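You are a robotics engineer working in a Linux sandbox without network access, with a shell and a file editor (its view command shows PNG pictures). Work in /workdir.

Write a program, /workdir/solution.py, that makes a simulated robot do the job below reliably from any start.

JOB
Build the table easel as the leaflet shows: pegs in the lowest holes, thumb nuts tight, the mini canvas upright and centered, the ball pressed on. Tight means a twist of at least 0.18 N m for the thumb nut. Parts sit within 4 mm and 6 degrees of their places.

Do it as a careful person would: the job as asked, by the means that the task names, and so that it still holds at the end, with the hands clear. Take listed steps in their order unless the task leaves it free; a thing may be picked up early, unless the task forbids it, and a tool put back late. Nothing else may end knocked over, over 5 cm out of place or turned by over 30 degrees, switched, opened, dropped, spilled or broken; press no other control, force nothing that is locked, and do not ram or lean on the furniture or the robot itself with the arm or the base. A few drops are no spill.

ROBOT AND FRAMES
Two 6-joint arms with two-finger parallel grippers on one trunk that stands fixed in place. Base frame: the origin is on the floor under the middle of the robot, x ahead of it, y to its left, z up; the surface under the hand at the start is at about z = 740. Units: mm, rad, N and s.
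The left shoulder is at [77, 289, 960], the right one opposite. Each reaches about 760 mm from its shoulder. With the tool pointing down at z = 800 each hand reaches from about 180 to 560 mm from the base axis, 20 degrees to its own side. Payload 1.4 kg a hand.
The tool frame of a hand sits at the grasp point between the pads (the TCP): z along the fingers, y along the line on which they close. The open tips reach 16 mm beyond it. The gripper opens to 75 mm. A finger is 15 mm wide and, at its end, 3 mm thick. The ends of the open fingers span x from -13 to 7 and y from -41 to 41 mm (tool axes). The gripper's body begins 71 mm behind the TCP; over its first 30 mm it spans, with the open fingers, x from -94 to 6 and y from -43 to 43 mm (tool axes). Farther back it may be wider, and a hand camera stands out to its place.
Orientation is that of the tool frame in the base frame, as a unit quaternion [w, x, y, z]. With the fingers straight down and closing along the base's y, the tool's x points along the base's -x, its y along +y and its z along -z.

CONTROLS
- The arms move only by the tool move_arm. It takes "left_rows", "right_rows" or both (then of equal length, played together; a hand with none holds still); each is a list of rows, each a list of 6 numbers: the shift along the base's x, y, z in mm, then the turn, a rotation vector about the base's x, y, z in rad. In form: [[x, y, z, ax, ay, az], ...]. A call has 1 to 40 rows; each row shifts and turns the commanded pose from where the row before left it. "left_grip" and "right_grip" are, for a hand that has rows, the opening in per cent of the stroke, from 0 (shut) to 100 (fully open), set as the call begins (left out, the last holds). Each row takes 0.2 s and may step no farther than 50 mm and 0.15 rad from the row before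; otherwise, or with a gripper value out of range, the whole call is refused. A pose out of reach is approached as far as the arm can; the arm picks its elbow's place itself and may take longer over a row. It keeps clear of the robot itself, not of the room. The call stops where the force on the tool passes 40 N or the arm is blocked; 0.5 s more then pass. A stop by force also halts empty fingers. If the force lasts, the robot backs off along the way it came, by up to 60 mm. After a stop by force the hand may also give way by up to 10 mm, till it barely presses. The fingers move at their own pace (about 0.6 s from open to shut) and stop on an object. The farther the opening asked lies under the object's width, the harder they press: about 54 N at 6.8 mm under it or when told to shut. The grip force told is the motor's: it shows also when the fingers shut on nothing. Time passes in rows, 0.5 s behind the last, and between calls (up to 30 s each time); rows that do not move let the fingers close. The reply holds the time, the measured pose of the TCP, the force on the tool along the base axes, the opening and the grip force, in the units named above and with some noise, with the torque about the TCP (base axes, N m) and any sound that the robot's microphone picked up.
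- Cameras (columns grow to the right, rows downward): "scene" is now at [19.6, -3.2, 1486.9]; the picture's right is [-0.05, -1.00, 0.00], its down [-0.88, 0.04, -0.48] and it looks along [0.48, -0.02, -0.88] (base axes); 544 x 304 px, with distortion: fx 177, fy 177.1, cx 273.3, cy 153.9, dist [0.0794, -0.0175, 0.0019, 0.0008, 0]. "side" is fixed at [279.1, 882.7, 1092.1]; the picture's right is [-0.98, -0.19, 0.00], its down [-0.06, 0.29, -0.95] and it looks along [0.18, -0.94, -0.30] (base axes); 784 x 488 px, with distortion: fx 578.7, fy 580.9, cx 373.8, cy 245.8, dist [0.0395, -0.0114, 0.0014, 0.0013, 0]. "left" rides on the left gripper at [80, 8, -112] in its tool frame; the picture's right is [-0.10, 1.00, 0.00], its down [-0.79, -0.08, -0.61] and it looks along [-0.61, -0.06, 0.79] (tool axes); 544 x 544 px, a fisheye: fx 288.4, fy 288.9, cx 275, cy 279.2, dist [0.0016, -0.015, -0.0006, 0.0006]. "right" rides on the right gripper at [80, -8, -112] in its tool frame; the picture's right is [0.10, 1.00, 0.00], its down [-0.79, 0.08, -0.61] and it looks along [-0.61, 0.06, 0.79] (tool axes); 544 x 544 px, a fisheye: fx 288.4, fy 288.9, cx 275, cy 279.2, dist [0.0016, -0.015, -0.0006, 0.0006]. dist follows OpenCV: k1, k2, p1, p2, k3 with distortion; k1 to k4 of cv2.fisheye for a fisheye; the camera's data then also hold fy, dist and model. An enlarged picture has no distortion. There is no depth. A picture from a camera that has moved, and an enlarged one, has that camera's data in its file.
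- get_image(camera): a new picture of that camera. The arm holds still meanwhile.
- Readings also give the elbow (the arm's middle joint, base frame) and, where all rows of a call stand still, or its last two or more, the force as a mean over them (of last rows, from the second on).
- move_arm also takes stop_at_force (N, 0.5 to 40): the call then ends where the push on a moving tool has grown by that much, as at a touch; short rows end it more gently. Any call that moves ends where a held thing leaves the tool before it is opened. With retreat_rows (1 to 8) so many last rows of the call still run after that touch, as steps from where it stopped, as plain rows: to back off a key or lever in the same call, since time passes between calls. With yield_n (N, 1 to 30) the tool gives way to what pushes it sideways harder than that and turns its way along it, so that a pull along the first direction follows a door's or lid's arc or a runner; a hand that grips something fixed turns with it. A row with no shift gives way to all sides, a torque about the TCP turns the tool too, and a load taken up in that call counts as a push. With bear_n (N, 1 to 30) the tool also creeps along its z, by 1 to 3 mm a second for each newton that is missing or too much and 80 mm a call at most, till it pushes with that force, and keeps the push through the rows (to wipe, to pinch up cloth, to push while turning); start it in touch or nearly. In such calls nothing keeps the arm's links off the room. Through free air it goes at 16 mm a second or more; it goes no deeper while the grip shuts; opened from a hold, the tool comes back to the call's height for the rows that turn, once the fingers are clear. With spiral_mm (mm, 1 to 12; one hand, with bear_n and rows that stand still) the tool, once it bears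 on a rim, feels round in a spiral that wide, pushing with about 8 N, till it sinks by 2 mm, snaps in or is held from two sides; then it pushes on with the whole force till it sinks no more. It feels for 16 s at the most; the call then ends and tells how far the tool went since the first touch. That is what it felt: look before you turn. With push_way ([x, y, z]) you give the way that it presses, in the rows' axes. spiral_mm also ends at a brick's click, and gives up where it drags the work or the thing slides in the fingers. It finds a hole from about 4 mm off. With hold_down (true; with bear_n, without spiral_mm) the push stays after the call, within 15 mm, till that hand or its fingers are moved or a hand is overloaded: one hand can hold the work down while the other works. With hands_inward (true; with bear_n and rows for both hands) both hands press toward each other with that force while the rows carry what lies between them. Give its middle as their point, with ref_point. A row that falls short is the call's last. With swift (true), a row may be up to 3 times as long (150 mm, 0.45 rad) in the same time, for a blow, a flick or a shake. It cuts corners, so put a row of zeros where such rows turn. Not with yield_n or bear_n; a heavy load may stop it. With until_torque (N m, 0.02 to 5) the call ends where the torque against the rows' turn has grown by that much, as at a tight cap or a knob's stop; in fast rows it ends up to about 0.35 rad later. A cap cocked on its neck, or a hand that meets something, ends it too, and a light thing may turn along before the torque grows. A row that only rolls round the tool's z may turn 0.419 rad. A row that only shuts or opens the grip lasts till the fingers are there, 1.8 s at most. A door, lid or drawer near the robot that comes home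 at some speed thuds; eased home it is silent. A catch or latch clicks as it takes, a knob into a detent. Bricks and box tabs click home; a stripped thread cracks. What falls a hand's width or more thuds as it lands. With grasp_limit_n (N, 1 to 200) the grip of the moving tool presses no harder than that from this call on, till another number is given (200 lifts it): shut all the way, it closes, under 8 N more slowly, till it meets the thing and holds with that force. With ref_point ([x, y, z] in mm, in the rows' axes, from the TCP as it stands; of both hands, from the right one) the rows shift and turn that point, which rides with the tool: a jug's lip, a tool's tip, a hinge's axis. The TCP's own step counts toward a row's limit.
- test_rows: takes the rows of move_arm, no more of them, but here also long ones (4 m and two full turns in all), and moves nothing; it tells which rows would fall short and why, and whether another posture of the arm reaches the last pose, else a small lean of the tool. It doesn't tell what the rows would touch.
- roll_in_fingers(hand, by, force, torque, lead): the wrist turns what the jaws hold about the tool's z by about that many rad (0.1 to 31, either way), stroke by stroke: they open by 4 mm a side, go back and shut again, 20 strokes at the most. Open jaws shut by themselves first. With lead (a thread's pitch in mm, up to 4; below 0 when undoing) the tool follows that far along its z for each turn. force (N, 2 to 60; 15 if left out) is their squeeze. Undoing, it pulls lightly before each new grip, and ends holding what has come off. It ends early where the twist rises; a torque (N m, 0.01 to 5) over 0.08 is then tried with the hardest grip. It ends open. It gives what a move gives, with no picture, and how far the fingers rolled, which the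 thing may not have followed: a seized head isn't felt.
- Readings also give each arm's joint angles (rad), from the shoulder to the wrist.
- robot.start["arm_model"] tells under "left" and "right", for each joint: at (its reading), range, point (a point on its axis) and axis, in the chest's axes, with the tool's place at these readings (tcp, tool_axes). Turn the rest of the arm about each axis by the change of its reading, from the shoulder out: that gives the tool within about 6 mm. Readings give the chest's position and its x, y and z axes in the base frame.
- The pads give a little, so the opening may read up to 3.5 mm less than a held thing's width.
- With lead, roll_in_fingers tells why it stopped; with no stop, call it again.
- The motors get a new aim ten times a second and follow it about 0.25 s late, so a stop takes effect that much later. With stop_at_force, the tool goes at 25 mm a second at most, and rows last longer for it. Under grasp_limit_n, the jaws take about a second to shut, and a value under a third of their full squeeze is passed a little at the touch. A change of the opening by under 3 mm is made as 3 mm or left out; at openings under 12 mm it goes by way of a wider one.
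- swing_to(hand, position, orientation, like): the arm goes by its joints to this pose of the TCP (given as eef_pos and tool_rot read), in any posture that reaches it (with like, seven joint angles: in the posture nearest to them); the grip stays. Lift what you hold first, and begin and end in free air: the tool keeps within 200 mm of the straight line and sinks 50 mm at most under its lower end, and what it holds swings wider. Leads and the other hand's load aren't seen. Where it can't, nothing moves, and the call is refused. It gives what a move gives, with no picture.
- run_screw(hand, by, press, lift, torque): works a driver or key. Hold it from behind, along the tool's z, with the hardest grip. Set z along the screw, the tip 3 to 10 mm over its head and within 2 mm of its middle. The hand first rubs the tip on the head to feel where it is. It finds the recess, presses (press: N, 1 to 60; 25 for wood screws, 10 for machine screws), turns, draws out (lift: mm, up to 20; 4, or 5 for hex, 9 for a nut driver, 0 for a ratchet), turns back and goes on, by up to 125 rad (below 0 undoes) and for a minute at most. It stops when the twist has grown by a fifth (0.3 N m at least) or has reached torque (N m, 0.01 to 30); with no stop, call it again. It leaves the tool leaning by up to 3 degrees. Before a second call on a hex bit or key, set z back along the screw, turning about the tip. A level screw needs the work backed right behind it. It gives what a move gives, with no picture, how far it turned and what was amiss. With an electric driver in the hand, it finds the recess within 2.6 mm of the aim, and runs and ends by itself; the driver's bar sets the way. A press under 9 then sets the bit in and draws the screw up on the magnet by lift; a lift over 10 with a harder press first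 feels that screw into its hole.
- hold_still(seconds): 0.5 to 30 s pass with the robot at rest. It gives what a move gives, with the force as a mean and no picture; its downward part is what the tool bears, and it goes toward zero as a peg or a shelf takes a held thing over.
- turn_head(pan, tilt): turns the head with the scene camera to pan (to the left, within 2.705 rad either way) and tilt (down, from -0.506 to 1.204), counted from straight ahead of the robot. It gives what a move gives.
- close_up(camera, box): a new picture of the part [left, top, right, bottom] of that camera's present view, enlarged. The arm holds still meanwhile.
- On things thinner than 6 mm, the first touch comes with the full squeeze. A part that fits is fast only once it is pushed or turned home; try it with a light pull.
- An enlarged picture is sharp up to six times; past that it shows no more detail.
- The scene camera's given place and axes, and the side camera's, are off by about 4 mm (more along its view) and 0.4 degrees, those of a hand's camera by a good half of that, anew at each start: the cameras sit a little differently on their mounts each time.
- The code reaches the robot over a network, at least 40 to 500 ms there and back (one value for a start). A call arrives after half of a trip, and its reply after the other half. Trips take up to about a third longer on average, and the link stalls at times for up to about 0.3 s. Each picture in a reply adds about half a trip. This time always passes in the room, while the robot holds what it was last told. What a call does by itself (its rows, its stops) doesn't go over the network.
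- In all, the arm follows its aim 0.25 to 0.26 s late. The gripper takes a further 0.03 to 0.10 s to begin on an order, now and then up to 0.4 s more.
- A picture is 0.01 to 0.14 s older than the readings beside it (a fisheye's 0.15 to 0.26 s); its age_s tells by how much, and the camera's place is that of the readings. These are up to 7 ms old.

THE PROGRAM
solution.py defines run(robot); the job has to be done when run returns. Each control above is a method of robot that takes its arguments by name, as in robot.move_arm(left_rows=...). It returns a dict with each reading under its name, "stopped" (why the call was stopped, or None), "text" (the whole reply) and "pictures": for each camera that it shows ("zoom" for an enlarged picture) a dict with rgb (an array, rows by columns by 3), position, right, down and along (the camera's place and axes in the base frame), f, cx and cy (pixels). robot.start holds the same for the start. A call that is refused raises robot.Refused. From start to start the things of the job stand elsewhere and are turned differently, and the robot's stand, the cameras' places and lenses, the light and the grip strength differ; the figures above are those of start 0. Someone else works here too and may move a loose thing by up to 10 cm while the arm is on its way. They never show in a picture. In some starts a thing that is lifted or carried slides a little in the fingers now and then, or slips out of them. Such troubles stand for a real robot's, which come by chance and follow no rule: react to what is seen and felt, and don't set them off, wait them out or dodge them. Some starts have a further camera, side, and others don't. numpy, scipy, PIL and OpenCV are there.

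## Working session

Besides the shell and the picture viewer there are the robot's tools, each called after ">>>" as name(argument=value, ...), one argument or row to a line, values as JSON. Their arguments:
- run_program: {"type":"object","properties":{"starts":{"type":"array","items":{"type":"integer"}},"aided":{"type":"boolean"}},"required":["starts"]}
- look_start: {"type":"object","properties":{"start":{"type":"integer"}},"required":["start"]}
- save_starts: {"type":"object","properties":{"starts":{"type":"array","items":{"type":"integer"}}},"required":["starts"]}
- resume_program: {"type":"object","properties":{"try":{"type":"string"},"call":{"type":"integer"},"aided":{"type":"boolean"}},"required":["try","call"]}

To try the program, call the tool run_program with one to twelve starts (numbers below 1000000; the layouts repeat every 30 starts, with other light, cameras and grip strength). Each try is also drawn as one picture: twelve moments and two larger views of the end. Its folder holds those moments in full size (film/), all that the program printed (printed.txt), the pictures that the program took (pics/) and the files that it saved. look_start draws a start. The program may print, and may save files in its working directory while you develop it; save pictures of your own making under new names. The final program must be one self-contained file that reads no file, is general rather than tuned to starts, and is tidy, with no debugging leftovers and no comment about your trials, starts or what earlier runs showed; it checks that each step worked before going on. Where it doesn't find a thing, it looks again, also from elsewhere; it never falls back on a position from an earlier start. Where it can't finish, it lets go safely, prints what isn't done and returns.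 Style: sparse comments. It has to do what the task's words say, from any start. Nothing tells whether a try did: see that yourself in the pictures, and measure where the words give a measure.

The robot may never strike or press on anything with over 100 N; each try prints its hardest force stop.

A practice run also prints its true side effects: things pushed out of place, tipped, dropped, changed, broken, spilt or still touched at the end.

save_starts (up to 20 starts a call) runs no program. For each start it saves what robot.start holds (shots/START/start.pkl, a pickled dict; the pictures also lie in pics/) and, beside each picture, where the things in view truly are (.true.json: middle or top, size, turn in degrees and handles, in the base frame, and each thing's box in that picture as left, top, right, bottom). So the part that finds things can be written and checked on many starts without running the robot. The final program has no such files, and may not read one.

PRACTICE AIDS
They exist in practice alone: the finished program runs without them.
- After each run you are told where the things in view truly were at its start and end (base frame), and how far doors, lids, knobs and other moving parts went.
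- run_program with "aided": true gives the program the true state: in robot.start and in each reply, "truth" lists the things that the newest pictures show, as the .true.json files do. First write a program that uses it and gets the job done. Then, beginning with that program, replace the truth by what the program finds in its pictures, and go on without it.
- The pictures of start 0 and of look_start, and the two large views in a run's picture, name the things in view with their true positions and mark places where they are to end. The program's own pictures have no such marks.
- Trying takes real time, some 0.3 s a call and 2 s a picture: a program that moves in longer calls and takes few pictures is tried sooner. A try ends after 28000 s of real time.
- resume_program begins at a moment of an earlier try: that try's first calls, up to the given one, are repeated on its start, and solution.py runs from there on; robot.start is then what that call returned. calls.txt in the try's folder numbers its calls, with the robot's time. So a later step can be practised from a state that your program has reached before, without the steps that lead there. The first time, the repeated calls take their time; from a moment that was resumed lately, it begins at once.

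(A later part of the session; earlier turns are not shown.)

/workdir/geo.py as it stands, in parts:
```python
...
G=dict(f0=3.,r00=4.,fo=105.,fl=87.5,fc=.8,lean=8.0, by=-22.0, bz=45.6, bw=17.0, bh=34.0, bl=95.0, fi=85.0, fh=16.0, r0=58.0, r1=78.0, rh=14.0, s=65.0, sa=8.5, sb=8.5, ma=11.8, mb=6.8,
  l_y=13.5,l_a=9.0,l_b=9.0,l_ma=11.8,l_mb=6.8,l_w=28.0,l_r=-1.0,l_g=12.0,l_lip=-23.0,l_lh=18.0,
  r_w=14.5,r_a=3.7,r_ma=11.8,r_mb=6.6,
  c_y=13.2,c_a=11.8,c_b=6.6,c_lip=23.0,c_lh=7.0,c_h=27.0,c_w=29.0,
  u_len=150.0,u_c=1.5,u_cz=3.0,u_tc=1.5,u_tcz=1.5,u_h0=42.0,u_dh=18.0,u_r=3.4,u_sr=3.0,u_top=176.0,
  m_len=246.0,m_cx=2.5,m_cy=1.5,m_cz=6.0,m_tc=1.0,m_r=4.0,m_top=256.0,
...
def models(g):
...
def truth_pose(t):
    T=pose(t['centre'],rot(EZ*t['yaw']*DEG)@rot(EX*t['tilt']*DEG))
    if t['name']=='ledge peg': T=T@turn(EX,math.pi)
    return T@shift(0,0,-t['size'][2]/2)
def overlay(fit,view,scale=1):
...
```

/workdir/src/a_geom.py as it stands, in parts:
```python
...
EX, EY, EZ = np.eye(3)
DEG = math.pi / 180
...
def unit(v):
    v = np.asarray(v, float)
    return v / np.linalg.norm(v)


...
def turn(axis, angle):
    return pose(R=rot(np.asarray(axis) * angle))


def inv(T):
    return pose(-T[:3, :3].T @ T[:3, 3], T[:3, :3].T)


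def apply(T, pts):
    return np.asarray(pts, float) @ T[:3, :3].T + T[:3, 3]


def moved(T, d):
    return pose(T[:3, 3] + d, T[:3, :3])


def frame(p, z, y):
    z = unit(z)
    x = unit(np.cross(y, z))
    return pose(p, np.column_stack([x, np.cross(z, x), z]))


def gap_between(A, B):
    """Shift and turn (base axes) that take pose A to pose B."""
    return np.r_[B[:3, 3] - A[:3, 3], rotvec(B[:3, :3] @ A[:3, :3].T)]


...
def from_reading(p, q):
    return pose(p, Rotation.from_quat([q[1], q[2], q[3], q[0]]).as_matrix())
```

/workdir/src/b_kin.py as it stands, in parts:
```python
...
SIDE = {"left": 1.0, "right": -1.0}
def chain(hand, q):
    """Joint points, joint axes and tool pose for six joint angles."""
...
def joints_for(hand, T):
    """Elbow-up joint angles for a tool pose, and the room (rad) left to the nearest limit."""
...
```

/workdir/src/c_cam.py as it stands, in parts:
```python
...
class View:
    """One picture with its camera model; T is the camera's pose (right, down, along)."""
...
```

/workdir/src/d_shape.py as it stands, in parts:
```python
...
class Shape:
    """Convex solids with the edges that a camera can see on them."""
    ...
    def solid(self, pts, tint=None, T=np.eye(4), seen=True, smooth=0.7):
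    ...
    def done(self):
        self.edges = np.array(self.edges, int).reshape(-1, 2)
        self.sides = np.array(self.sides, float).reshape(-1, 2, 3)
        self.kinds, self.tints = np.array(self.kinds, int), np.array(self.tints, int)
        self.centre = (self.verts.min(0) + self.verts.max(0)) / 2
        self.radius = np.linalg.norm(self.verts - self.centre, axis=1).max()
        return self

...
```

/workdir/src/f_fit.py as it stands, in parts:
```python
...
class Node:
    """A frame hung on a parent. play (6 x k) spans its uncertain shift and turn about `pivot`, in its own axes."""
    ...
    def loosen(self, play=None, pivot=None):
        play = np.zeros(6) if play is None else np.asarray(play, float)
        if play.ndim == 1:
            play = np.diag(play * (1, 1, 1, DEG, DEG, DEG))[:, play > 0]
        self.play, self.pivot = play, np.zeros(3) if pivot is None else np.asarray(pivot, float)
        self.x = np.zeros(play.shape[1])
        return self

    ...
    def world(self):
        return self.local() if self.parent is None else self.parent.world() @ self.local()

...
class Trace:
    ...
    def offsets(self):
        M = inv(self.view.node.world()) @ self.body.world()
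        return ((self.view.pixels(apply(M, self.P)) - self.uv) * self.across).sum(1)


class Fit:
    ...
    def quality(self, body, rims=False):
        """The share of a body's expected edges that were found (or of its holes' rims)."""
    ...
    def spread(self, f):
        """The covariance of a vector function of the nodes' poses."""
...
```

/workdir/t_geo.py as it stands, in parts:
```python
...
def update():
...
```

View /workdir/tmp/a.png

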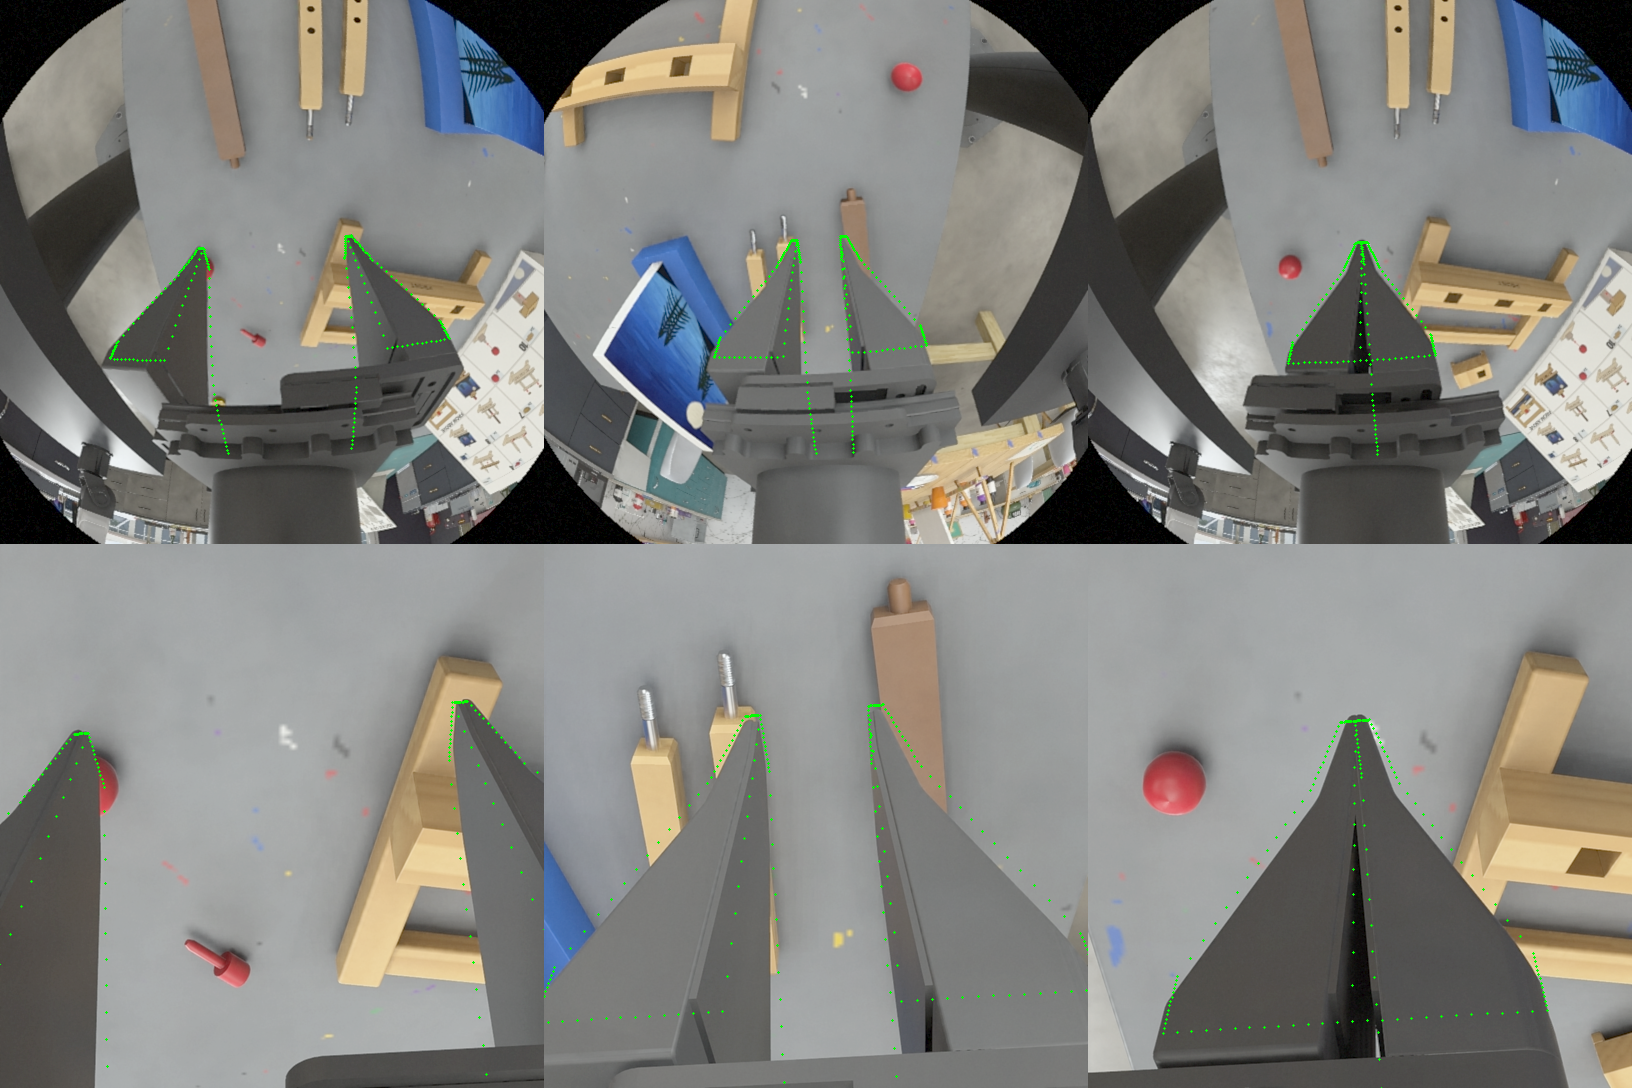

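```bash
cd /workdir; cat > t_err0.py <<'EOF'
import pickle,sys,time,json,os,glob
for f in ('a_geom','b_kin','c_cam','d_shape','f_fit'): exec(open(f'src/{f}.py').read())
exec(open('geo.py').read()); G.update(json.load(open('geo.json'))); M=models(G)
np.set_printoptions(precision=1,suppress=True,linewidth=160)
for s in range(20):
    d=pickle.load(open(f'shots/{s}/start.pkl','rb')); line=f'{s:2d}'
    for h in SIDE:
        th=json.load(open(f'shots/{s}/pics/000_{h}.true.json'))['things']
        B=[Node(truth_pose(t),shape=M[t['name']],play=[.3,.3,0,0,0,.3]) for t in th if t['name'] in M]
        v=View(d['pictures'][h]); T=from_reading(d[h+'_eef_pos'],d[h+'_tool_rot'])
        n=Node(T,play=[5,5,5,3,3,3]); v.node=Node(inv(T)@v.T,n)
        Fit([v],B,reach=30,rounds=2); f=Fit([v],B,reach=8)
        e=gap_between(T,n.world())
        line+=f' | {h} q{np.mean([f.quality(b) for b in B]):.2f} {e[:3]} {e[3:]/DEG}'.ljust(58)
    print(line)
EOF
python3 t_err0.py
```

```text
 0 | left q0.80 [-0.4 -3.3  0.2] [-0.1 -2.  -3.3]            | right q0.72 [-4.1  3.8  2. ] [-0.  -1.4  1.4]          
 1 | left q0.69 [ 1.8  8.2 -1.1] [ 4.2  3.3 -3.3]            | right q0.78 [1.  4.8 0.2] [ 0.  -2.2 -1.4]             
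 2 | left q0.73 [ 1.6 -0.3 -0.2] [ 1.5 -0.6  3.3]            | right q0.76 [-2.  -4.7 -0.2] [-1.2  2.1  2.2]          
 3 | left q0.80 [ 1.8  0.7 -3.9] [-0.9 -0.6  0.2]            | right q0.66 [1.7 2.5 1.3] [-0.1 -0.6  0.1]             
 4 | left q0.84 [-0.5  5.5 -1.9] [ 1.6  2.8 -1. ]            | right q0.45 [-0.9  2.   3.5] [ 1.5 -0.1 -1.3]          
 5 | left q0.79 [ 1.4 -4.1 -2.8] [-0.4 -2.9  1.3]            | right q0.79 [-5.8  7.7  5.5] [ 0.4 -0.9  0.9]          
 6 | left q0.68 [-1.8  1.   2. ] [ 0.5  3.7 -1.2]            | right q0.44 [-1.4 -4.9 -4.5] [-2.  -0.7  2. ]          
 7 | left q0.75 [-1.   0.8  1.3] [-0.9  1.8  1.4]            | right q0.59 [ 0.8  0.4 -0. ] [2.1 0.4 0.7]             
 8 | left q0.80 [-3.5  4.5  3.4] [ 0.3  2.4 -0.7]            | right q0.83 [-2.4  2.8  1.2] [ 0.2 -1.6  1.4]          
 9 | left q0.80 [ 2.4 -7.4  0.1] [-1.4 -6.4  1.2]            | right q0.52 [-0.9  7.3  5.5] [ 2.4  2.4 -2.9]          
10 | left q0.75 [-0.1 -3.9 -2.2] [ 0.7 -1.3  1.7]            | right q0.46 [-2.7 -6.9  0.3] [-1.5 -2.6  0.7]          
11 | left q0.80 [ 0.2  2.2 -2.5] [ 0.3 -0.1  0.9]            | right q0.83 [-6.2  5.4 -0.5] [ 1.7 -2.4  1.6]          
12 | left q0.77 [-4.4  0.  -1.2] [ 0.4 -3.9  1. ]            | right q0.63 [-3.3 -1.5  2.7] [-1.3 -0.8  1.9]          
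13 | left q0.73 [ 0.8 -0.3 -1.9] [-1.8 -0.  -4.7]            | right q0.78 [-4.4  3.9  6.3] [ 1.4 -1.9 -0.5]          
14 | left q0.80 [-5.1 -6.4  4.2] [-3.  -0.7  3.3]            | right q0.81 [ 0.  -0.5  1. ] [-1.1  0.2  3.9]          
15 | left q0.86 [ 1.  -0.6 -1. ] [ 0.3 -0.6  3.5]            | right q0.67 [ 0.1 -2.7 -5.2] [-0.8  0.5  1.1]          
16 | left q0.67 [  2.4 -12.2   0.4] [-2.1  2.8  2.5]         | right q0.48 [-4.2 -1.4  1.6] [-1.6  0.3 -1.6]          
17 | left q0.71 [-1.1  6.9 -2. ] [2.  1.9 1.8]               | right q0.88 [-0.7  5.2 -0.1] [ 1.4 -3.7 -1.4]          
18 | left q0.88 [ 1.6 -1.5  0.1] [ 1.5 -0.4 -1.6]            | right q0.69 [-0.6 -2.9 -4.3] [-0.   1.7 -3.2]          
19 | left q0.84 [-0.8 -0.6 -2.5] [-1.4  1.3  2. ]            | right q0.81 [ 0.9 -2.4  2.5] [-0.9 -0.6  2.3]          
```

```bash
cd /workdir
cat > exp5.py <<'EOF'

import pickle
def run(robot):
    st=dict(robot.start); truth=st['truth']
    cmd={h:from_reading(st[h+'_eef_pos'],st[h+'_tool_rot']) for h in SIDE}
    mount={h:inv(cmd[h])@View(st['pictures'][h]).T for h in SIDE}
    def path(h,T):
        q0=joints_for(h,cmd[h])[0]; q1=joints_for(h,T)[0]
        n=int(np.abs(q1-q0).max()/0.075)+2
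        return [chain(h,q0+(q1-q0)*i/n) for i in range(1,n+1)]
    def goq(h,T):
        rows=[]
        for _,_,Ti in path(h,T):
            rows.append(list(gap_between(cmd[h],Ti))); cmd[h]=Ti
        rows+=[[0]*6]*2
        while rows:
            r=robot.move_arm(**{h+'_rows':rows[:40]}); rows=rows[40:]
        return r
    def safe(P,T):
        pts=np.vstack([apply(T,[(0,40,16),(0,-40,16),(100,0,-112),(-100,50,-57),(-100,-50,-57)]),P[3:]-(0,0,60)])
        return all(p[2]>(930 if p[1]>300 and p[0]>480 else 810) and p[0]<600 and p[0]>170 for p in pts)
    rng=np.random.default_rng(1); out=[]
    home={h:chain(h,np.array([-0.7,0,1.5,1.4,1.57,0]))[2] for h in SIDE}
    for h in SIDE: goq(h,home[h])
    c=np.array([t for t in truth if t['name']=='easel base'][0]['centre'])
    for h in SIDE:
        for i in range(26):
            for _ in range(200000):
                w=unit(np.r_[rng.normal(size=2)*1.2,1]); dd=rng.uniform(190,380)
                C=frame(c+dd*w,-w,rng.normal(size=3))@turn(EX,-rng.uniform(.3,.7))@turn(EY,rng.uniform(-.4,.4))
                T=C@inv(mount[h]); q,room=joints_for(h,T)
                if room>.1 and (i==0 or all(safe(P,Ti) for P,_,Ti in path(h,T))) and safe(chain(h,q)[0],T) and (i or T[2,3]>950): break
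            else: continue
            for k in range(2 if i%4==0 else 1):
                if k:
                    q2=q+rng.choice([-1,1],6)*0.02; T=chain(h,q2)[2]
                r=goq(h,T)
                out.append(dict(hand=h,cmd=cmd[h],r={k:v for k,v in r.items() if k!='pictures'},pic=robot.get_image(camera=h)['pictures'][h]))
        goq(h,moved(cmd[h],EZ*20)); goq(h,home[h])
    pickle.dump((truth,out,mount),open('views.pkl','wb'))
EOF
cat src/a_geom.py src/b_kin.py src/c_cam.py exp5.py > solution.py
```

```text
(no output)
```

>>> run_program(
  starts=[9,1,17],
  aided=true,
)

```text
start 9: the program ran to its end; ended at 365 s after 140 calls; force stops 0; side effects: none; picture: runs/008_start9/film.png
truly, at the start (base frame, mm): easel base middle [402.0, 237.0, 764.0], turned -124.0 degrees; easel upright middle [498.0, 482.0, 748.0], turned -1.0 degrees; ledge peg middle [312.0, -65.0, 747.0], turned 113.0 degrees; easel upright middle [407.0, 483.0, 748.0], turned 9.0 degrees; ledge peg middle [618.0, -171.0, 747.0], turned -94.0 degrees; canvas ledge middle [430.0, 24.0, 750.0], turned -167.0 degrees; cross rail middle [435.0, -72.0, 748.0], turned 178.0 degrees; easel mast middle [329.0, 561.0, 746.0], turned 1.0 degrees; mini canvas middle [678.0, 510.0, 821.0], turned -118.0 degrees; canvas clamp middle [363.0, -250.0, 753.0], turned -109.0 degrees; thumb nut middle [629.0, 191.0, 747.0], turned -11.0 degrees; thumb nut middle [650.0, -69.0, 747.0], turned -12.0 degrees; mast ball middle [645.0, 244.0, 751.0], turned 34.0 degrees; wine charm box middle [380.0, -590.0, 753.0], turned -82.0 degrees; peg holder middle [360.0, -150.0, 755.0], turned -90.0 degrees; varnish jar middle [380.0, -690.0, 760.0], turned -90.0 degrees
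truly, at the end (base frame, mm): easel base middle [402.0, 237.0, 764.0], turned -124.0 degrees; easel upright middle [498.0, 482.0, 748.0], turned -1.0 degrees; ledge peg middle [312.0, -65.0, 747.0], turned 113.0 degrees; easel upright middle [407.0, 483.0, 748.0], turned 9.0 degrees; ledge peg middle [618.0, -171.0, 747.0], turned -94.0 degrees; canvas ledge middle [430.0, 24.0, 750.0], turned -167.0 degrees; cross rail middle [435.0, -72.0, 748.0], turned 178.0 degrees; easel mast middle [329.0, 561.0, 746.0], turned 1.0 degrees; mini canvas middle [678.0, 510.0, 821.0], turned -118.0 degrees; canvas clamp middle [363.0, -250.0, 753.0], turned -109.0 degrees; thumb nut middle [629.0, 191.0, 747.0], turned -11.0 degrees; thumb nut middle [650.0, -69.0, 747.0], turned -12.0 degrees; mast ball middle [645.0, 244.0, 751.0], turned 34.0 degrees; wine charm box middle [380.0, -590.0, 753.0], turned -82.0 degrees; varnish jar middle [380.0, -690.0, 760.0], turned -90.0 degrees; brush box middle [490.0, -630.0, 751.0], turned -92.0 degrees

start 1: the program ran to its end; ended at 320 s after 140 calls; force stops 0; side effects: none; picture: runs/008_start1/film.png
truly, at the start (base frame, mm): easel base middle [551.0, 133.0, 764.0], turned 5.0 degrees; easel upright middle [566.0, 399.0, 748.0], turned -11.0 degrees; ledge peg middle [392.0, -389.0, 747.0], turned -2.0 degrees; easel upright middle [451.0, 337.0, 748.0], turned 12.0 degrees; ledge peg middle [378.0, 53.0, 747.0], turned -51.0 degrees; canvas ledge middle [574.0, -83.0, 750.0], turned 20.0 degrees; cross rail middle [549.0, -243.0, 748.0], turned 17.0 degrees; easel mast middle [378.0, 291.0, 746.0], turned 0.0 degrees; mini canvas middle [738.0, 366.0, 821.0], turned -99.0 degrees; canvas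 clamp middle [723.0, 56.0, 753.0], turned -112.0 degrees; thumb nut middle [494.0, -326.0, 747.0], turned -168.0 degrees; thumb nut middle [420.0, -159.0, 747.0], turned 130.0 degrees; mast ball middle [729.0, -206.0, 751.0], turned -16.0 degrees; peg holder middle [410.0, -300.0, 755.0], turned -90.0 degrees
truly, at the end (base frame, mm): easel base middle [551.0, 133.0, 764.0], turned 5.0 degrees; easel upright middle [566.0, 399.0, 748.0], turned -11.0 degrees; ledge peg middle [392.0, -389.0, 747.0], turned -2.0 degrees; easel upright middle [451.0, 337.0, 748.0], turned 12.0 degrees; ledge peg middle [378.0, 53.0, 747.0], turned -51.0 degrees; canvas ledge middle [574.0, -83.0, 750.0], turned 20.0 degrees; cross rail middle [549.0, -243.0, 748.0], turned 17.0 degrees; easel mast middle [378.0, 291.0, 746.0], turned 0.0 degrees; mini canvas middle [738.0, 366.0, 821.0], turned -99.0 degrees; canvas clamp middle [723.0, 56.0, 753.0], turned -112.0 degrees; thumb nut middle [494.0, -326.0, 747.0], turned -168.0 degrees; thumb nut middle [420.0, -159.0, 747.0], turned 130.0 degrees; mast ball middle [729.0, -206.0, 751.0], turned -16.0 degrees; peg holder middle [410.0, -300.0, 755.0], turned -90.0 degrees; wine charm box middle [430.0, -740.0, 753.0], turned -82.0 degrees

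start 17: the program ran to its end; ended at 319 s after 139 calls; force stops 0; side effects: none; picture: runs/008_start17/film.png
truly, at the start (base frame, mm): easel base middle [442.0, 79.0, 764.0], turned 174.0 degrees; easel upright middle [370.0, 305.0, 748.0], turned 3.0 degrees; ledge peg middle [334.0, -237.0, 747.0], turned 32.0 degrees; easel upright middle [489.0, 337.0, 748.0], turned -6.0 degrees; ledge peg middle [265.0, -238.0, 747.0], turned -79.0 degrees; canvas ledge middle [424.0, -141.0, 750.0], turned 3.0 degrees; cross rail middle [504.0, -233.0, 748.0], turned -5.0 degrees; easel mast middle [280.0, 235.0, 746.0], turned -7.0 degrees; mini canvas middle [597.0, 306.0, 821.0], turned -87.0 degrees; canvas clamp middle [526.0, -423.0, 753.0], turned -173.0 degrees; thumb nut middle [591.0, -104.0, 747.0], turned -102.0 degrees; thumb nut middle [417.0, -54.0, 747.0], turned 104.0 degrees; mast ball middle [289.0, -33.0, 751.0], turned -128.0 degrees; peg holder middle [310.0, -350.0, 755.0], turned -90.0 degrees
truly, at the end (base frame, mm): easel base middle [442.0, 79.0, 764.0], turned 174.0 degrees; easel upright middle [370.0, 305.0, 748.0], turned 3.0 degrees; ledge peg middle [334.0, -237.0, 747.0], turned 32.0 degrees; easel upright middle [489.0, 337.0, 748.0], turned -6.0 degrees; ledge peg middle [265.0, -238.0, 747.0], turned -79.0 degrees; canvas ledge middle [424.0, -141.0, 750.0], turned 3.0 degrees; cross rail middle [504.0, -233.0, 748.0], turned -5.0 degrees; easel mast middle [280.0, 235.0, 746.0], turned -7.0 degrees; mini canvas middle [597.0, 306.0, 821.0], turned -87.0 degrees; canvas clamp middle [526.0, -423.0, 753.0], turned -173.0 degrees; thumb nut middle [591.0, -104.0, 747.0], turned -102.0 degrees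; thumb nut middle [417.0, -54.0, 747.0], turned 104.0 degrees; mast ball middle [289.0, -33.0, 751.0], turned -128.0 degrees; peg holder middle [310.0, -350.0, 755.0], turned -90.0 degrees; wine charm box middle [330.0, -790.0, 753.0], turned -82.0 degrees
```

```bash
cd /workdir; cat > t_err1.py <<'EOF'
import pickle,sys,time,json,os,glob
for f in ('a_geom','b_kin','c_cam','d_shape','f_fit'): exec(open(f'src/{f}.py').read())
exec(open('geo.py').read()); G.update(json.load(open('geo.json'))); M=models(G)
np.set_printoptions(precision=1,suppress=True,linewidth=160)
res={}
for s in (9,1,17):
    truth,out,mount=pickle.load(open(f'runs/008_start{s}/views.pkl','rb'))
    B=[Node(truth_pose(t),shape=M[t['name']]) for t in truth if t['name'] in M]
    for o in out:
        h=o['hand']; v=o['v']=View(o['pic']); T=v.T@inv(mount[h])
        o['n']=Node(T,play=[6,6,6,3,3,3]); v.node=Node(mount[h],o['n'])
        Fit([v],B[:1],B,reach=40,rounds=2); f=Fit([v],B,reach=8); o['q']=f.quality(B[0])
    good=[o for o in out if o['q']>.6]
    for it in range(4):
        for o in out: o['n'].T=o['n'].world(); o['n'].loosen()
        for b in B:
            if b is B[0]: continue
            T=b.world(); b.T=T; L=np.zeros((6,3)); L[:3,0]=T[0,:3]; L[:3,1]=T[1,:3]; L[3:,2]=T[2,:3]*DEG; b.loosen(L*.5,b.shape.centre)
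            Fit([o['v'] for o in good[::2]],[b],B,reach=2.5,rounds=1); b.T=b.world(); b.loosen()
        for o in out:
            o['n'].loosen([6,6,6,3,3,3]); f=Fit([o['v']],B,reach=3,rounds=2); o['q']=f.quality(B[0])
            T=o['n'].world(); o['cov']=f.spread(lambda:gap_between(T,o['n'].world()))
    res[s]=[dict(hand=o['hand'],read=o['v'].T@inv(mount[o['hand']]),true=o['n'].world(),cov=o['cov'],q=o['q'],r=o['r'],cmd=o['cmd']) for o in out]
    print(s,len(out),len(good),np.median([np.sqrt(np.diag(o['cov']))/[1,1,1,DEG,DEG,DEG] for o in good],0)*10)
pickle.dump(res,open('err.pkl','wb'))
EOF
time python3 t_err1.py
```

```text
9 66 63 [1.6 1.3 1.4 0.3 0.5 0.3]
1 66 66 [1.6 1.4 1.5 0.3 0.5 0.3]
17 66 66 [1.6 1.3 1.3 0.3 0.5 0.3]
real	1m45.368s
user	3m15.475s
sys	0m0.651s
```

```bash
cd /workdir; cat > t_err2.py <<'EOF'
import pickle,sys
for f in ('a_geom','b_kin'): exec(open(f'src/{f}.py').read())
from scipy.optimize import least_squares
np.set_printoptions(precision=2,suppress=True,linewidth=190)
res=pickle.load(open('err.pkl','rb'))
def grav(h,q):
    P,A,T=chain(h,q)
    ms=[(1,(P[1]+P[2])/2,1.47),(2,(P[2]+P[3])/2,.98),(3,(P[3]+P[4])/2,.47),(4,P[4],.4),(5,apply(T,(-40,0,-80)),.7)]
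    return np.array([sum(np.cross(c-P[j],(0,0,-9.81e-3*m))@A[j] for k,c,m in ms if k>=j) for j in range(6)])
def feats(h,o,prev):
    q=joints_for(h,o['read'])[0]; P,A,T=chain(h,q); p=T[:3,3]
    J=np.array([np.r_[np.cross(A[j],p-P[j]),A[j]] for j in range(6)]).T
    tau=grav(h,q); dq=np.sign(q-joints_for(h,prev['read'])[0])
    qc=joints_for(h,o['cmd'])[0]
    sk=lambda v:np.array([[0,-v[2],v[1]],[v[2],0,-v[0]],[-v[1],v[0],0]])
    R=T[:3,:3]; Z=np.zeros((3,3))
    F=dict(off=J*DEG,tool=np.block([[R,Z],[Z,R*DEG]]),base=np.block([[np.eye(3),-sk(p-(450,100,740))*DEG],[Z,np.eye(3)*DEG]]),
      grav=(J*tau*DEG)[:,1:],sgn=(J*np.tanh(tau/.05)*DEG)[:,1:],back=J*dq*DEG,gain=J*(q-(0.3,.5,1.5,.8,1.57,0))*DEG,
      len=np.array([np.r_[unit(P[j+1]-P[j]),0,0,0] for j in (1,2,3)]).T, sin=np.hstack([J*np.sin(q),J*np.cos(q)])*DEG)
    return F,q,J,tau
if __name__=='__main__':
  for s in res:
    for h in SIDE:
        D=[o for o in res[s] if o['hand']==h]; L=[(o,feats(h,o,D[max(i-1,0)])) for i,o in enumerate(D) if o['q']>.7]
        E=np.array([gap_between(o['read'],o['true']) for o,_ in L]); W=np.array([1,1,1,3/DEG,3/DEG,3/DEG])
        print(s,h,'raw rms',np.sqrt((E[:,:3]**2).sum(1).mean()).round(1),(np.sqrt((E[:,3:]**2).sum(1).mean())/DEG).round(2))
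        for keys in (['off'],['off','base','tool'],['off','base','tool','grav'],['off','base','tool','grav','sgn'],['off','base','tool','grav','back'],['off','base','tool','grav','gain'],['off','base','tool','grav','sgn','back','gain','len']):
            A=np.vstack([np.hstack([f[0][k] for k in keys])*W[:,None] for _,f in L]); b=(E*W).ravel()
            x=np.linalg.solve(A.T@A+np.eye(A.shape[1])*.1,A.T@b); r=(b-A@x).reshape(-1,6)/W
            print('   ','+'.join(keys).ljust(40),np.sqrt((r[:,:3]**2).sum(1).mean()).round(2),(np.sqrt((r[:,3:]**2).sum(1).mean())/DEG).round(2))
        i=0
        if s!=17:
          for k in keys: n=L[0][1][0][k].shape[1]; print('      ',k,x[i:i+n],end=''); i+=n
        print()
EOF
python3 t_err2.py
```

```text
9 left raw rms 15.8 6.46
    off                                      13.15 0.82
    off+base+tool                            1.4 0.23
    off+base+tool+grav                       1.18 0.21
    off+base+tool+grav+sgn                   1.06 0.22
    off+base+tool+grav+back                  1.12 0.19
    off+base+tool+grav+gain                  1.15 0.22
    off+base+tool+grav+sgn+back+gain+len     0.91 0.22
       off [ 0.88 -0.25  0.49 -5.87 -0.32  0.83]       base [-13.65   6.66   5.23   0.07  -0.95   1.48]       tool [-0.93 -1.2  -0.2   0.04  0.09  0.09]       grav [ 0.07 -0.12  0.25  1.    0.07]       sgn [-0.25  0.49  0.03  0.28  0.85]       back [-0.1  -0.02  0.   -0.   -0.05  0.03]       gain [ 0.31 -0.17 -0.22 -0.27  0.36  0.  ]       len [ 0.25 -0.01 -2.36]
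9 right raw rms 22.2 5.38
    off                                      4.62 0.83
    off+base+tool                            1.5 0.31
    off+base+tool+grav                       1.42 0.27
    off+base+tool+grav+sgn                   1.39 0.26
    off+base+tool+grav+back                  0.94 0.25
    off+base+tool+grav+gain                  1.31 0.28
    off+base+tool+grav+sgn+back+gain+len     0.85 0.25
       off [-2.16  0.74  0.17  3.43 -1.76  1.77]       base [ 4.04  3.56  2.14 -0.52 -1.13  1.78]       tool [ 0.3   1.93 -2.37  0.04 -0.15  0.28]       grav [-0.05 -0.06  0.4  -1.25 -0.01]       sgn [ 0.74  0.17 -0.05  0.07 -0.45]       back [-0.11 -0.03 -0.02  0.   -0.02 -0.05]       gain [-0.27 -0.03 -0.37 -0.09 -0.73  0.03]       len [2.78 0.4  0.38]
1 left raw rms 15.1 6.82
    off                                      7.67 0.51
    off+base+tool                            1.4 0.22
    off+base+tool+grav                       1.27 0.22
    off+base+tool+grav+sgn                   1.23 0.22
    off+base+tool+grav+back                  1.04 0.19
    off+base+tool+grav+gain                  1.24 0.22
    off+base+tool+grav+sgn+back+gain+len     0.96 0.19
       off [-0.41  0.82  0.05  2.57  1.48 -0.79]       base [13.26 -6.58 -0.95  0.49 -0.62 -1.07]       tool [-0.48 -1.3   0.9   0.01 -0.27  1.79]       grav [-0.13  0.07  0.38  0.05  0.01]       sgn [ 0.82  0.05  2.35  0.11 -0.12]       back [-0.14 -0.01 -0.01 -0.06 -0.08 -0.01]       gain [-0.28  0.59 -0.41  0.05 -0.1  -0.03]       len [ 3.72  3.3  -0.81]
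1 right raw rms 5.6 1.88
    off                                      2.52 0.49
    off+base+tool                            1.48 0.26
    off+base+tool+grav                       1.39 0.22
    off+base+tool+grav+sgn                   1.39 0.22
    off+base+tool+grav+back                  0.81 0.21
    off+base+tool+grav+gain                  1.35 0.2
    off+base+tool+grav+sgn+back+gain+len     0.76 0.18
       off [ 0.07 -1.11  0.59 -0.73  0.64  1.15]       base [-0.1  -0.08  2.98 -0.05 -0.92 -0.08]       tool [-0.64  1.17 -0.23 -0.26 -0.01  0.25]       grav [ 0.23 -0.14  0.21 -0.04 -0.04]       sgn [-1.11  0.59 -0.73  0.09 -0.65]       back [-0.15 -0.03 -0.02 -0.01 -0.04 -0.03]       gain [ 0.24 -0.86  0.22 -0.04 -0.08 -0.21]       len [-1.07 -1.22  0.02]
17 left raw rms 11.4 3.49
    off                                      5.13 0.64
    off+base+tool                            1.23 0.24
    off+base+tool+grav                       1.07 0.2
    off+base+tool+grav+sgn                   1.05 0.17
    off+base+tool+grav+back                  0.82 0.18
    off+base+tool+grav+gain                  1.04 0.2
    off+base+tool+grav+sgn+back+gain+len     0.79 0.15

17 right raw rms 11.3 3.39
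    off                                      5.21 0.76
    off+base+tool                            1.34 0.27
    off+base+tool+grav                       1.09 0.25
    off+base+tool+grav+sgn                   1.09 0.24
    off+base+tool+grav+back                  0.86 0.25
    off+base+tool+grav+gain                  1.08 0.23
    off+base+tool+grav+sgn+back+gain+len     0.84 0.21
```

```bash
cd /workdir
cat > t_fing.py <<'EOF'
import pickle,sys,time,json,os,glob
for f in ('a_geom','b_kin','c_cam','d_shape','f_fit'): exec(open(f'src/{f}.py').read())
exec(open('geo.py').read())
np.set_printoptions(precision=2,suppress=True,linewidth=160)
F=dict(zt=16.,xf=6.,xf2=6.,xr=-8.,t0=2.,z1=-7.,t1=6.,xr1=-26.,z2=-46.,t2=23.,i0=0.,i1=0.3,i2=1.8,xr2=-52.,xo=0.)
def fingers(p,gap):
    p=type('p',(),p); s=Shape(BLACK)
    for k in(-1,1):
        g=gap/2
        L=[(p.zt,p.xf,p.xr,p.i0,p.t0),(p.z1,(p.xf*2+p.xf2)/3,p.xr1,p.i1,p.t1),(p.z2,p.xf2,p.xr2,p.i2,p.t2)]
        for a in (L[:2],L[1:]):
            s.solid([(x,k*(g+y),z) for z,xf,xr,i,t in a for x in(xf,xr) for y in(i,t)],smooth=-1)
        s.box((-95,6),(k*(g+1),k*(g+24)),(-68,p.z2),seen=False)
    s.box((-95,7),(-45,45),(-88,-60),seen=False)
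    return s.done()
jobs=[]
for s in range(20):
    d=pickle.load(open(f'shots/{s}/start.pkl','rb'))
    for h in SIDE:
        v=View(d['pictures'][h]); T=chain(h,np.array(d['arm_model'][h]['at'])[[0,1,3,4,5,6]])[2]
        v.node=Node(inv(T)@v.T,play=[1.5,1.5,2.5,.2,.2,.2]); jobs.append(dict(vs=[v],gap=75,h=h))
for r,z,z2,hp,hz in pickle.load(open('runs/007_start0/grip.pkl','rb'))[:3]:
    T=from_reading(r['left_eef_pos'],r['left_tool_rot']); v=View(hz); v.node=Node(inv(T)@v.T,play=[1.5,1.5,2.5,.2,.2,.2]); jobs.append(dict(vs=[v],gap=r['left_finger_gap'],h='z'))
truth,out,mount=pickle.load(open('runs/006_start3/views.pkl','rb'))
for o in out:
    if o['name']=='easel base':
        v=View(o['pics'][-1]); v.node=Node(mount[o['hand']],play=[1.5,1.5,2.5,.2,.2,.2]); jobs.append(dict(vs=[v],gap=75,h='z'))
for h in SIDE: print(h,np.mean([j['vs'][0].node.T for j in jobs if j['h']==h],0).round(4).tolist(),np.std([j['vs'][0].node.T[:3,3] for j in jobs if j['h']==h],0))
keys=list(F); F0=dict(F)
for it in range(6):
    H=np.eye(len(keys))/1.5**2; H[0,0]=100; g=H@np.array([F0[k]-F[k] for k in keys])
    for j in jobs:
        sh=fingers(F,j['gap']); b=Node(np.eye(4),shape=sh); f=j['f']=Fit(j['vs'],[b],reach=3,rounds=2); t=f.traces[0]; j['q']=f.quality(b)
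        off=t.offsets(); r=t.at-off[:,None]; p=t.score*np.exp(-.5*(r/np.maximum(1.2,.5*t.scale)[:,None])**2)
        k=p.argmax(1); r=r[np.arange(len(k)),k]; w=p.max(1)*t.worth*np.minimum(1,t.pace/t.scale/3)/np.maximum(.5,.15*t.scale)**2
        P0=t.P.copy(); J=[]
        for k in keys:
            V=fingers({**F,k:F[k]+.01},j['gap']).verts; e=sh.edges[t.edge]
            t.P=V[e[:,0]]+(V[e[:,1]]-V[e[:,0]])*t.part[:,None]; J.append((t.offsets()-off)/.01)
        t.P=P0; n=j['vs'][0].node; Jx=[]
        for i in range(6):
            n.x[i]+=1e-3; Jx.append((t.offsets()-off)*1e3); n.x[i]-=1e-3
        J=np.array(J).T; Jx=np.array(Jx).T
        A=(Jx.T*w)@Jx+np.eye(6); Bm=(J.T*w)@Jx
        H+=(J.T*w)@J-Bm@np.linalg.solve(A,Bm.T); g+=(J.T*w)@r-Bm@np.linalg.solve(A,(Jx.T*w)@r-n.x)
    for k,x in zip(keys,np.linalg.solve(H,g)): F[k]+=x
print({k:round(float(v),2) for k,v in F.items()})
D=np.array([j['vs'][0].node.play@j['vs'][0].node.x for j in jobs]); D[:,3:]/=DEG
print(D[:40].mean(0),D[:40].std(0),np.mean([j['q'] for j in jobs])); print(D[[0,40,41,42,6,49,50,51,7,43,44]])
cv2.imwrite('tmp/a.png',np.hstack([overlay(jobs[i]['f'],jobs[i]['vs'][0]) for i in(41,42,52)])[...,::-1])
EOF
python3 t_fing.py
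```

```text
left [[-0.0971, -0.787, -0.6093, 79.3314], [0.9953, -0.077, -0.0592, 7.9516], [-0.0004, -0.6122, 0.7907, -112.5042], [0.0, 0.0, 0.0, 1.0]] [1.17 0.98 0.12]
right [[0.0979, -0.787, -0.6092, 79.6078], [0.9952, 0.0772, 0.0602, -7.7823], [-0.0003, -0.6122, 0.7907, -111.2047], [0.0, 0.0, 0.0, 1.0]] [0.74 0.66 0.13]
{'zt': 15.95, 'xf': 5.82, 'xf2': 5.36, 'xr': -6.05, 't0': 3.28, 'z1': -8.87, 't1': 7.55, 'xr1': -25.37, 'z2': -41.54, 't2': 21.25, 'i0': 0.32, 'i1': 0.37, 'i2': 3.44, 'xr2': -57.56, 'xo': 0.0}
[-0.35 -0.36 -0.37 -0.01  0.02  0.06] [1.37 1.29 2.57 0.06 0.09 0.13] 0.9341669507468433
[[-0.73  0.1   0.33 -0.03 -0.05 -0.08]
 [-0.88 -0.18 -0.46 -0.03 -0.05 -0.16]
 [ 0.01  0.45  0.63 -0.08 -0.03 -0.14]
 [ 0.64 -1.48 -1.04 -0.13 -0.15 -0.17]
 [ 2.07  0.55  4.7   0.02  0.1  -0.06]
 [ 1.93  0.39  4.38  0.07  0.09 -0.08]
 [ 1.97  0.47  4.42  0.09  0.07 -0.07]
 [ 1.99  0.48  4.41  0.1   0.06 -0.1 ]
 [ 1.27  1.07  0.69 -0.05  0.11 -0.03]
 [ 1.17  0.94  0.4  -0.05  0.08 -0.07]
 [ 1.29  0.89  0.44 -0.08  0.03 -0.1 ]]
```

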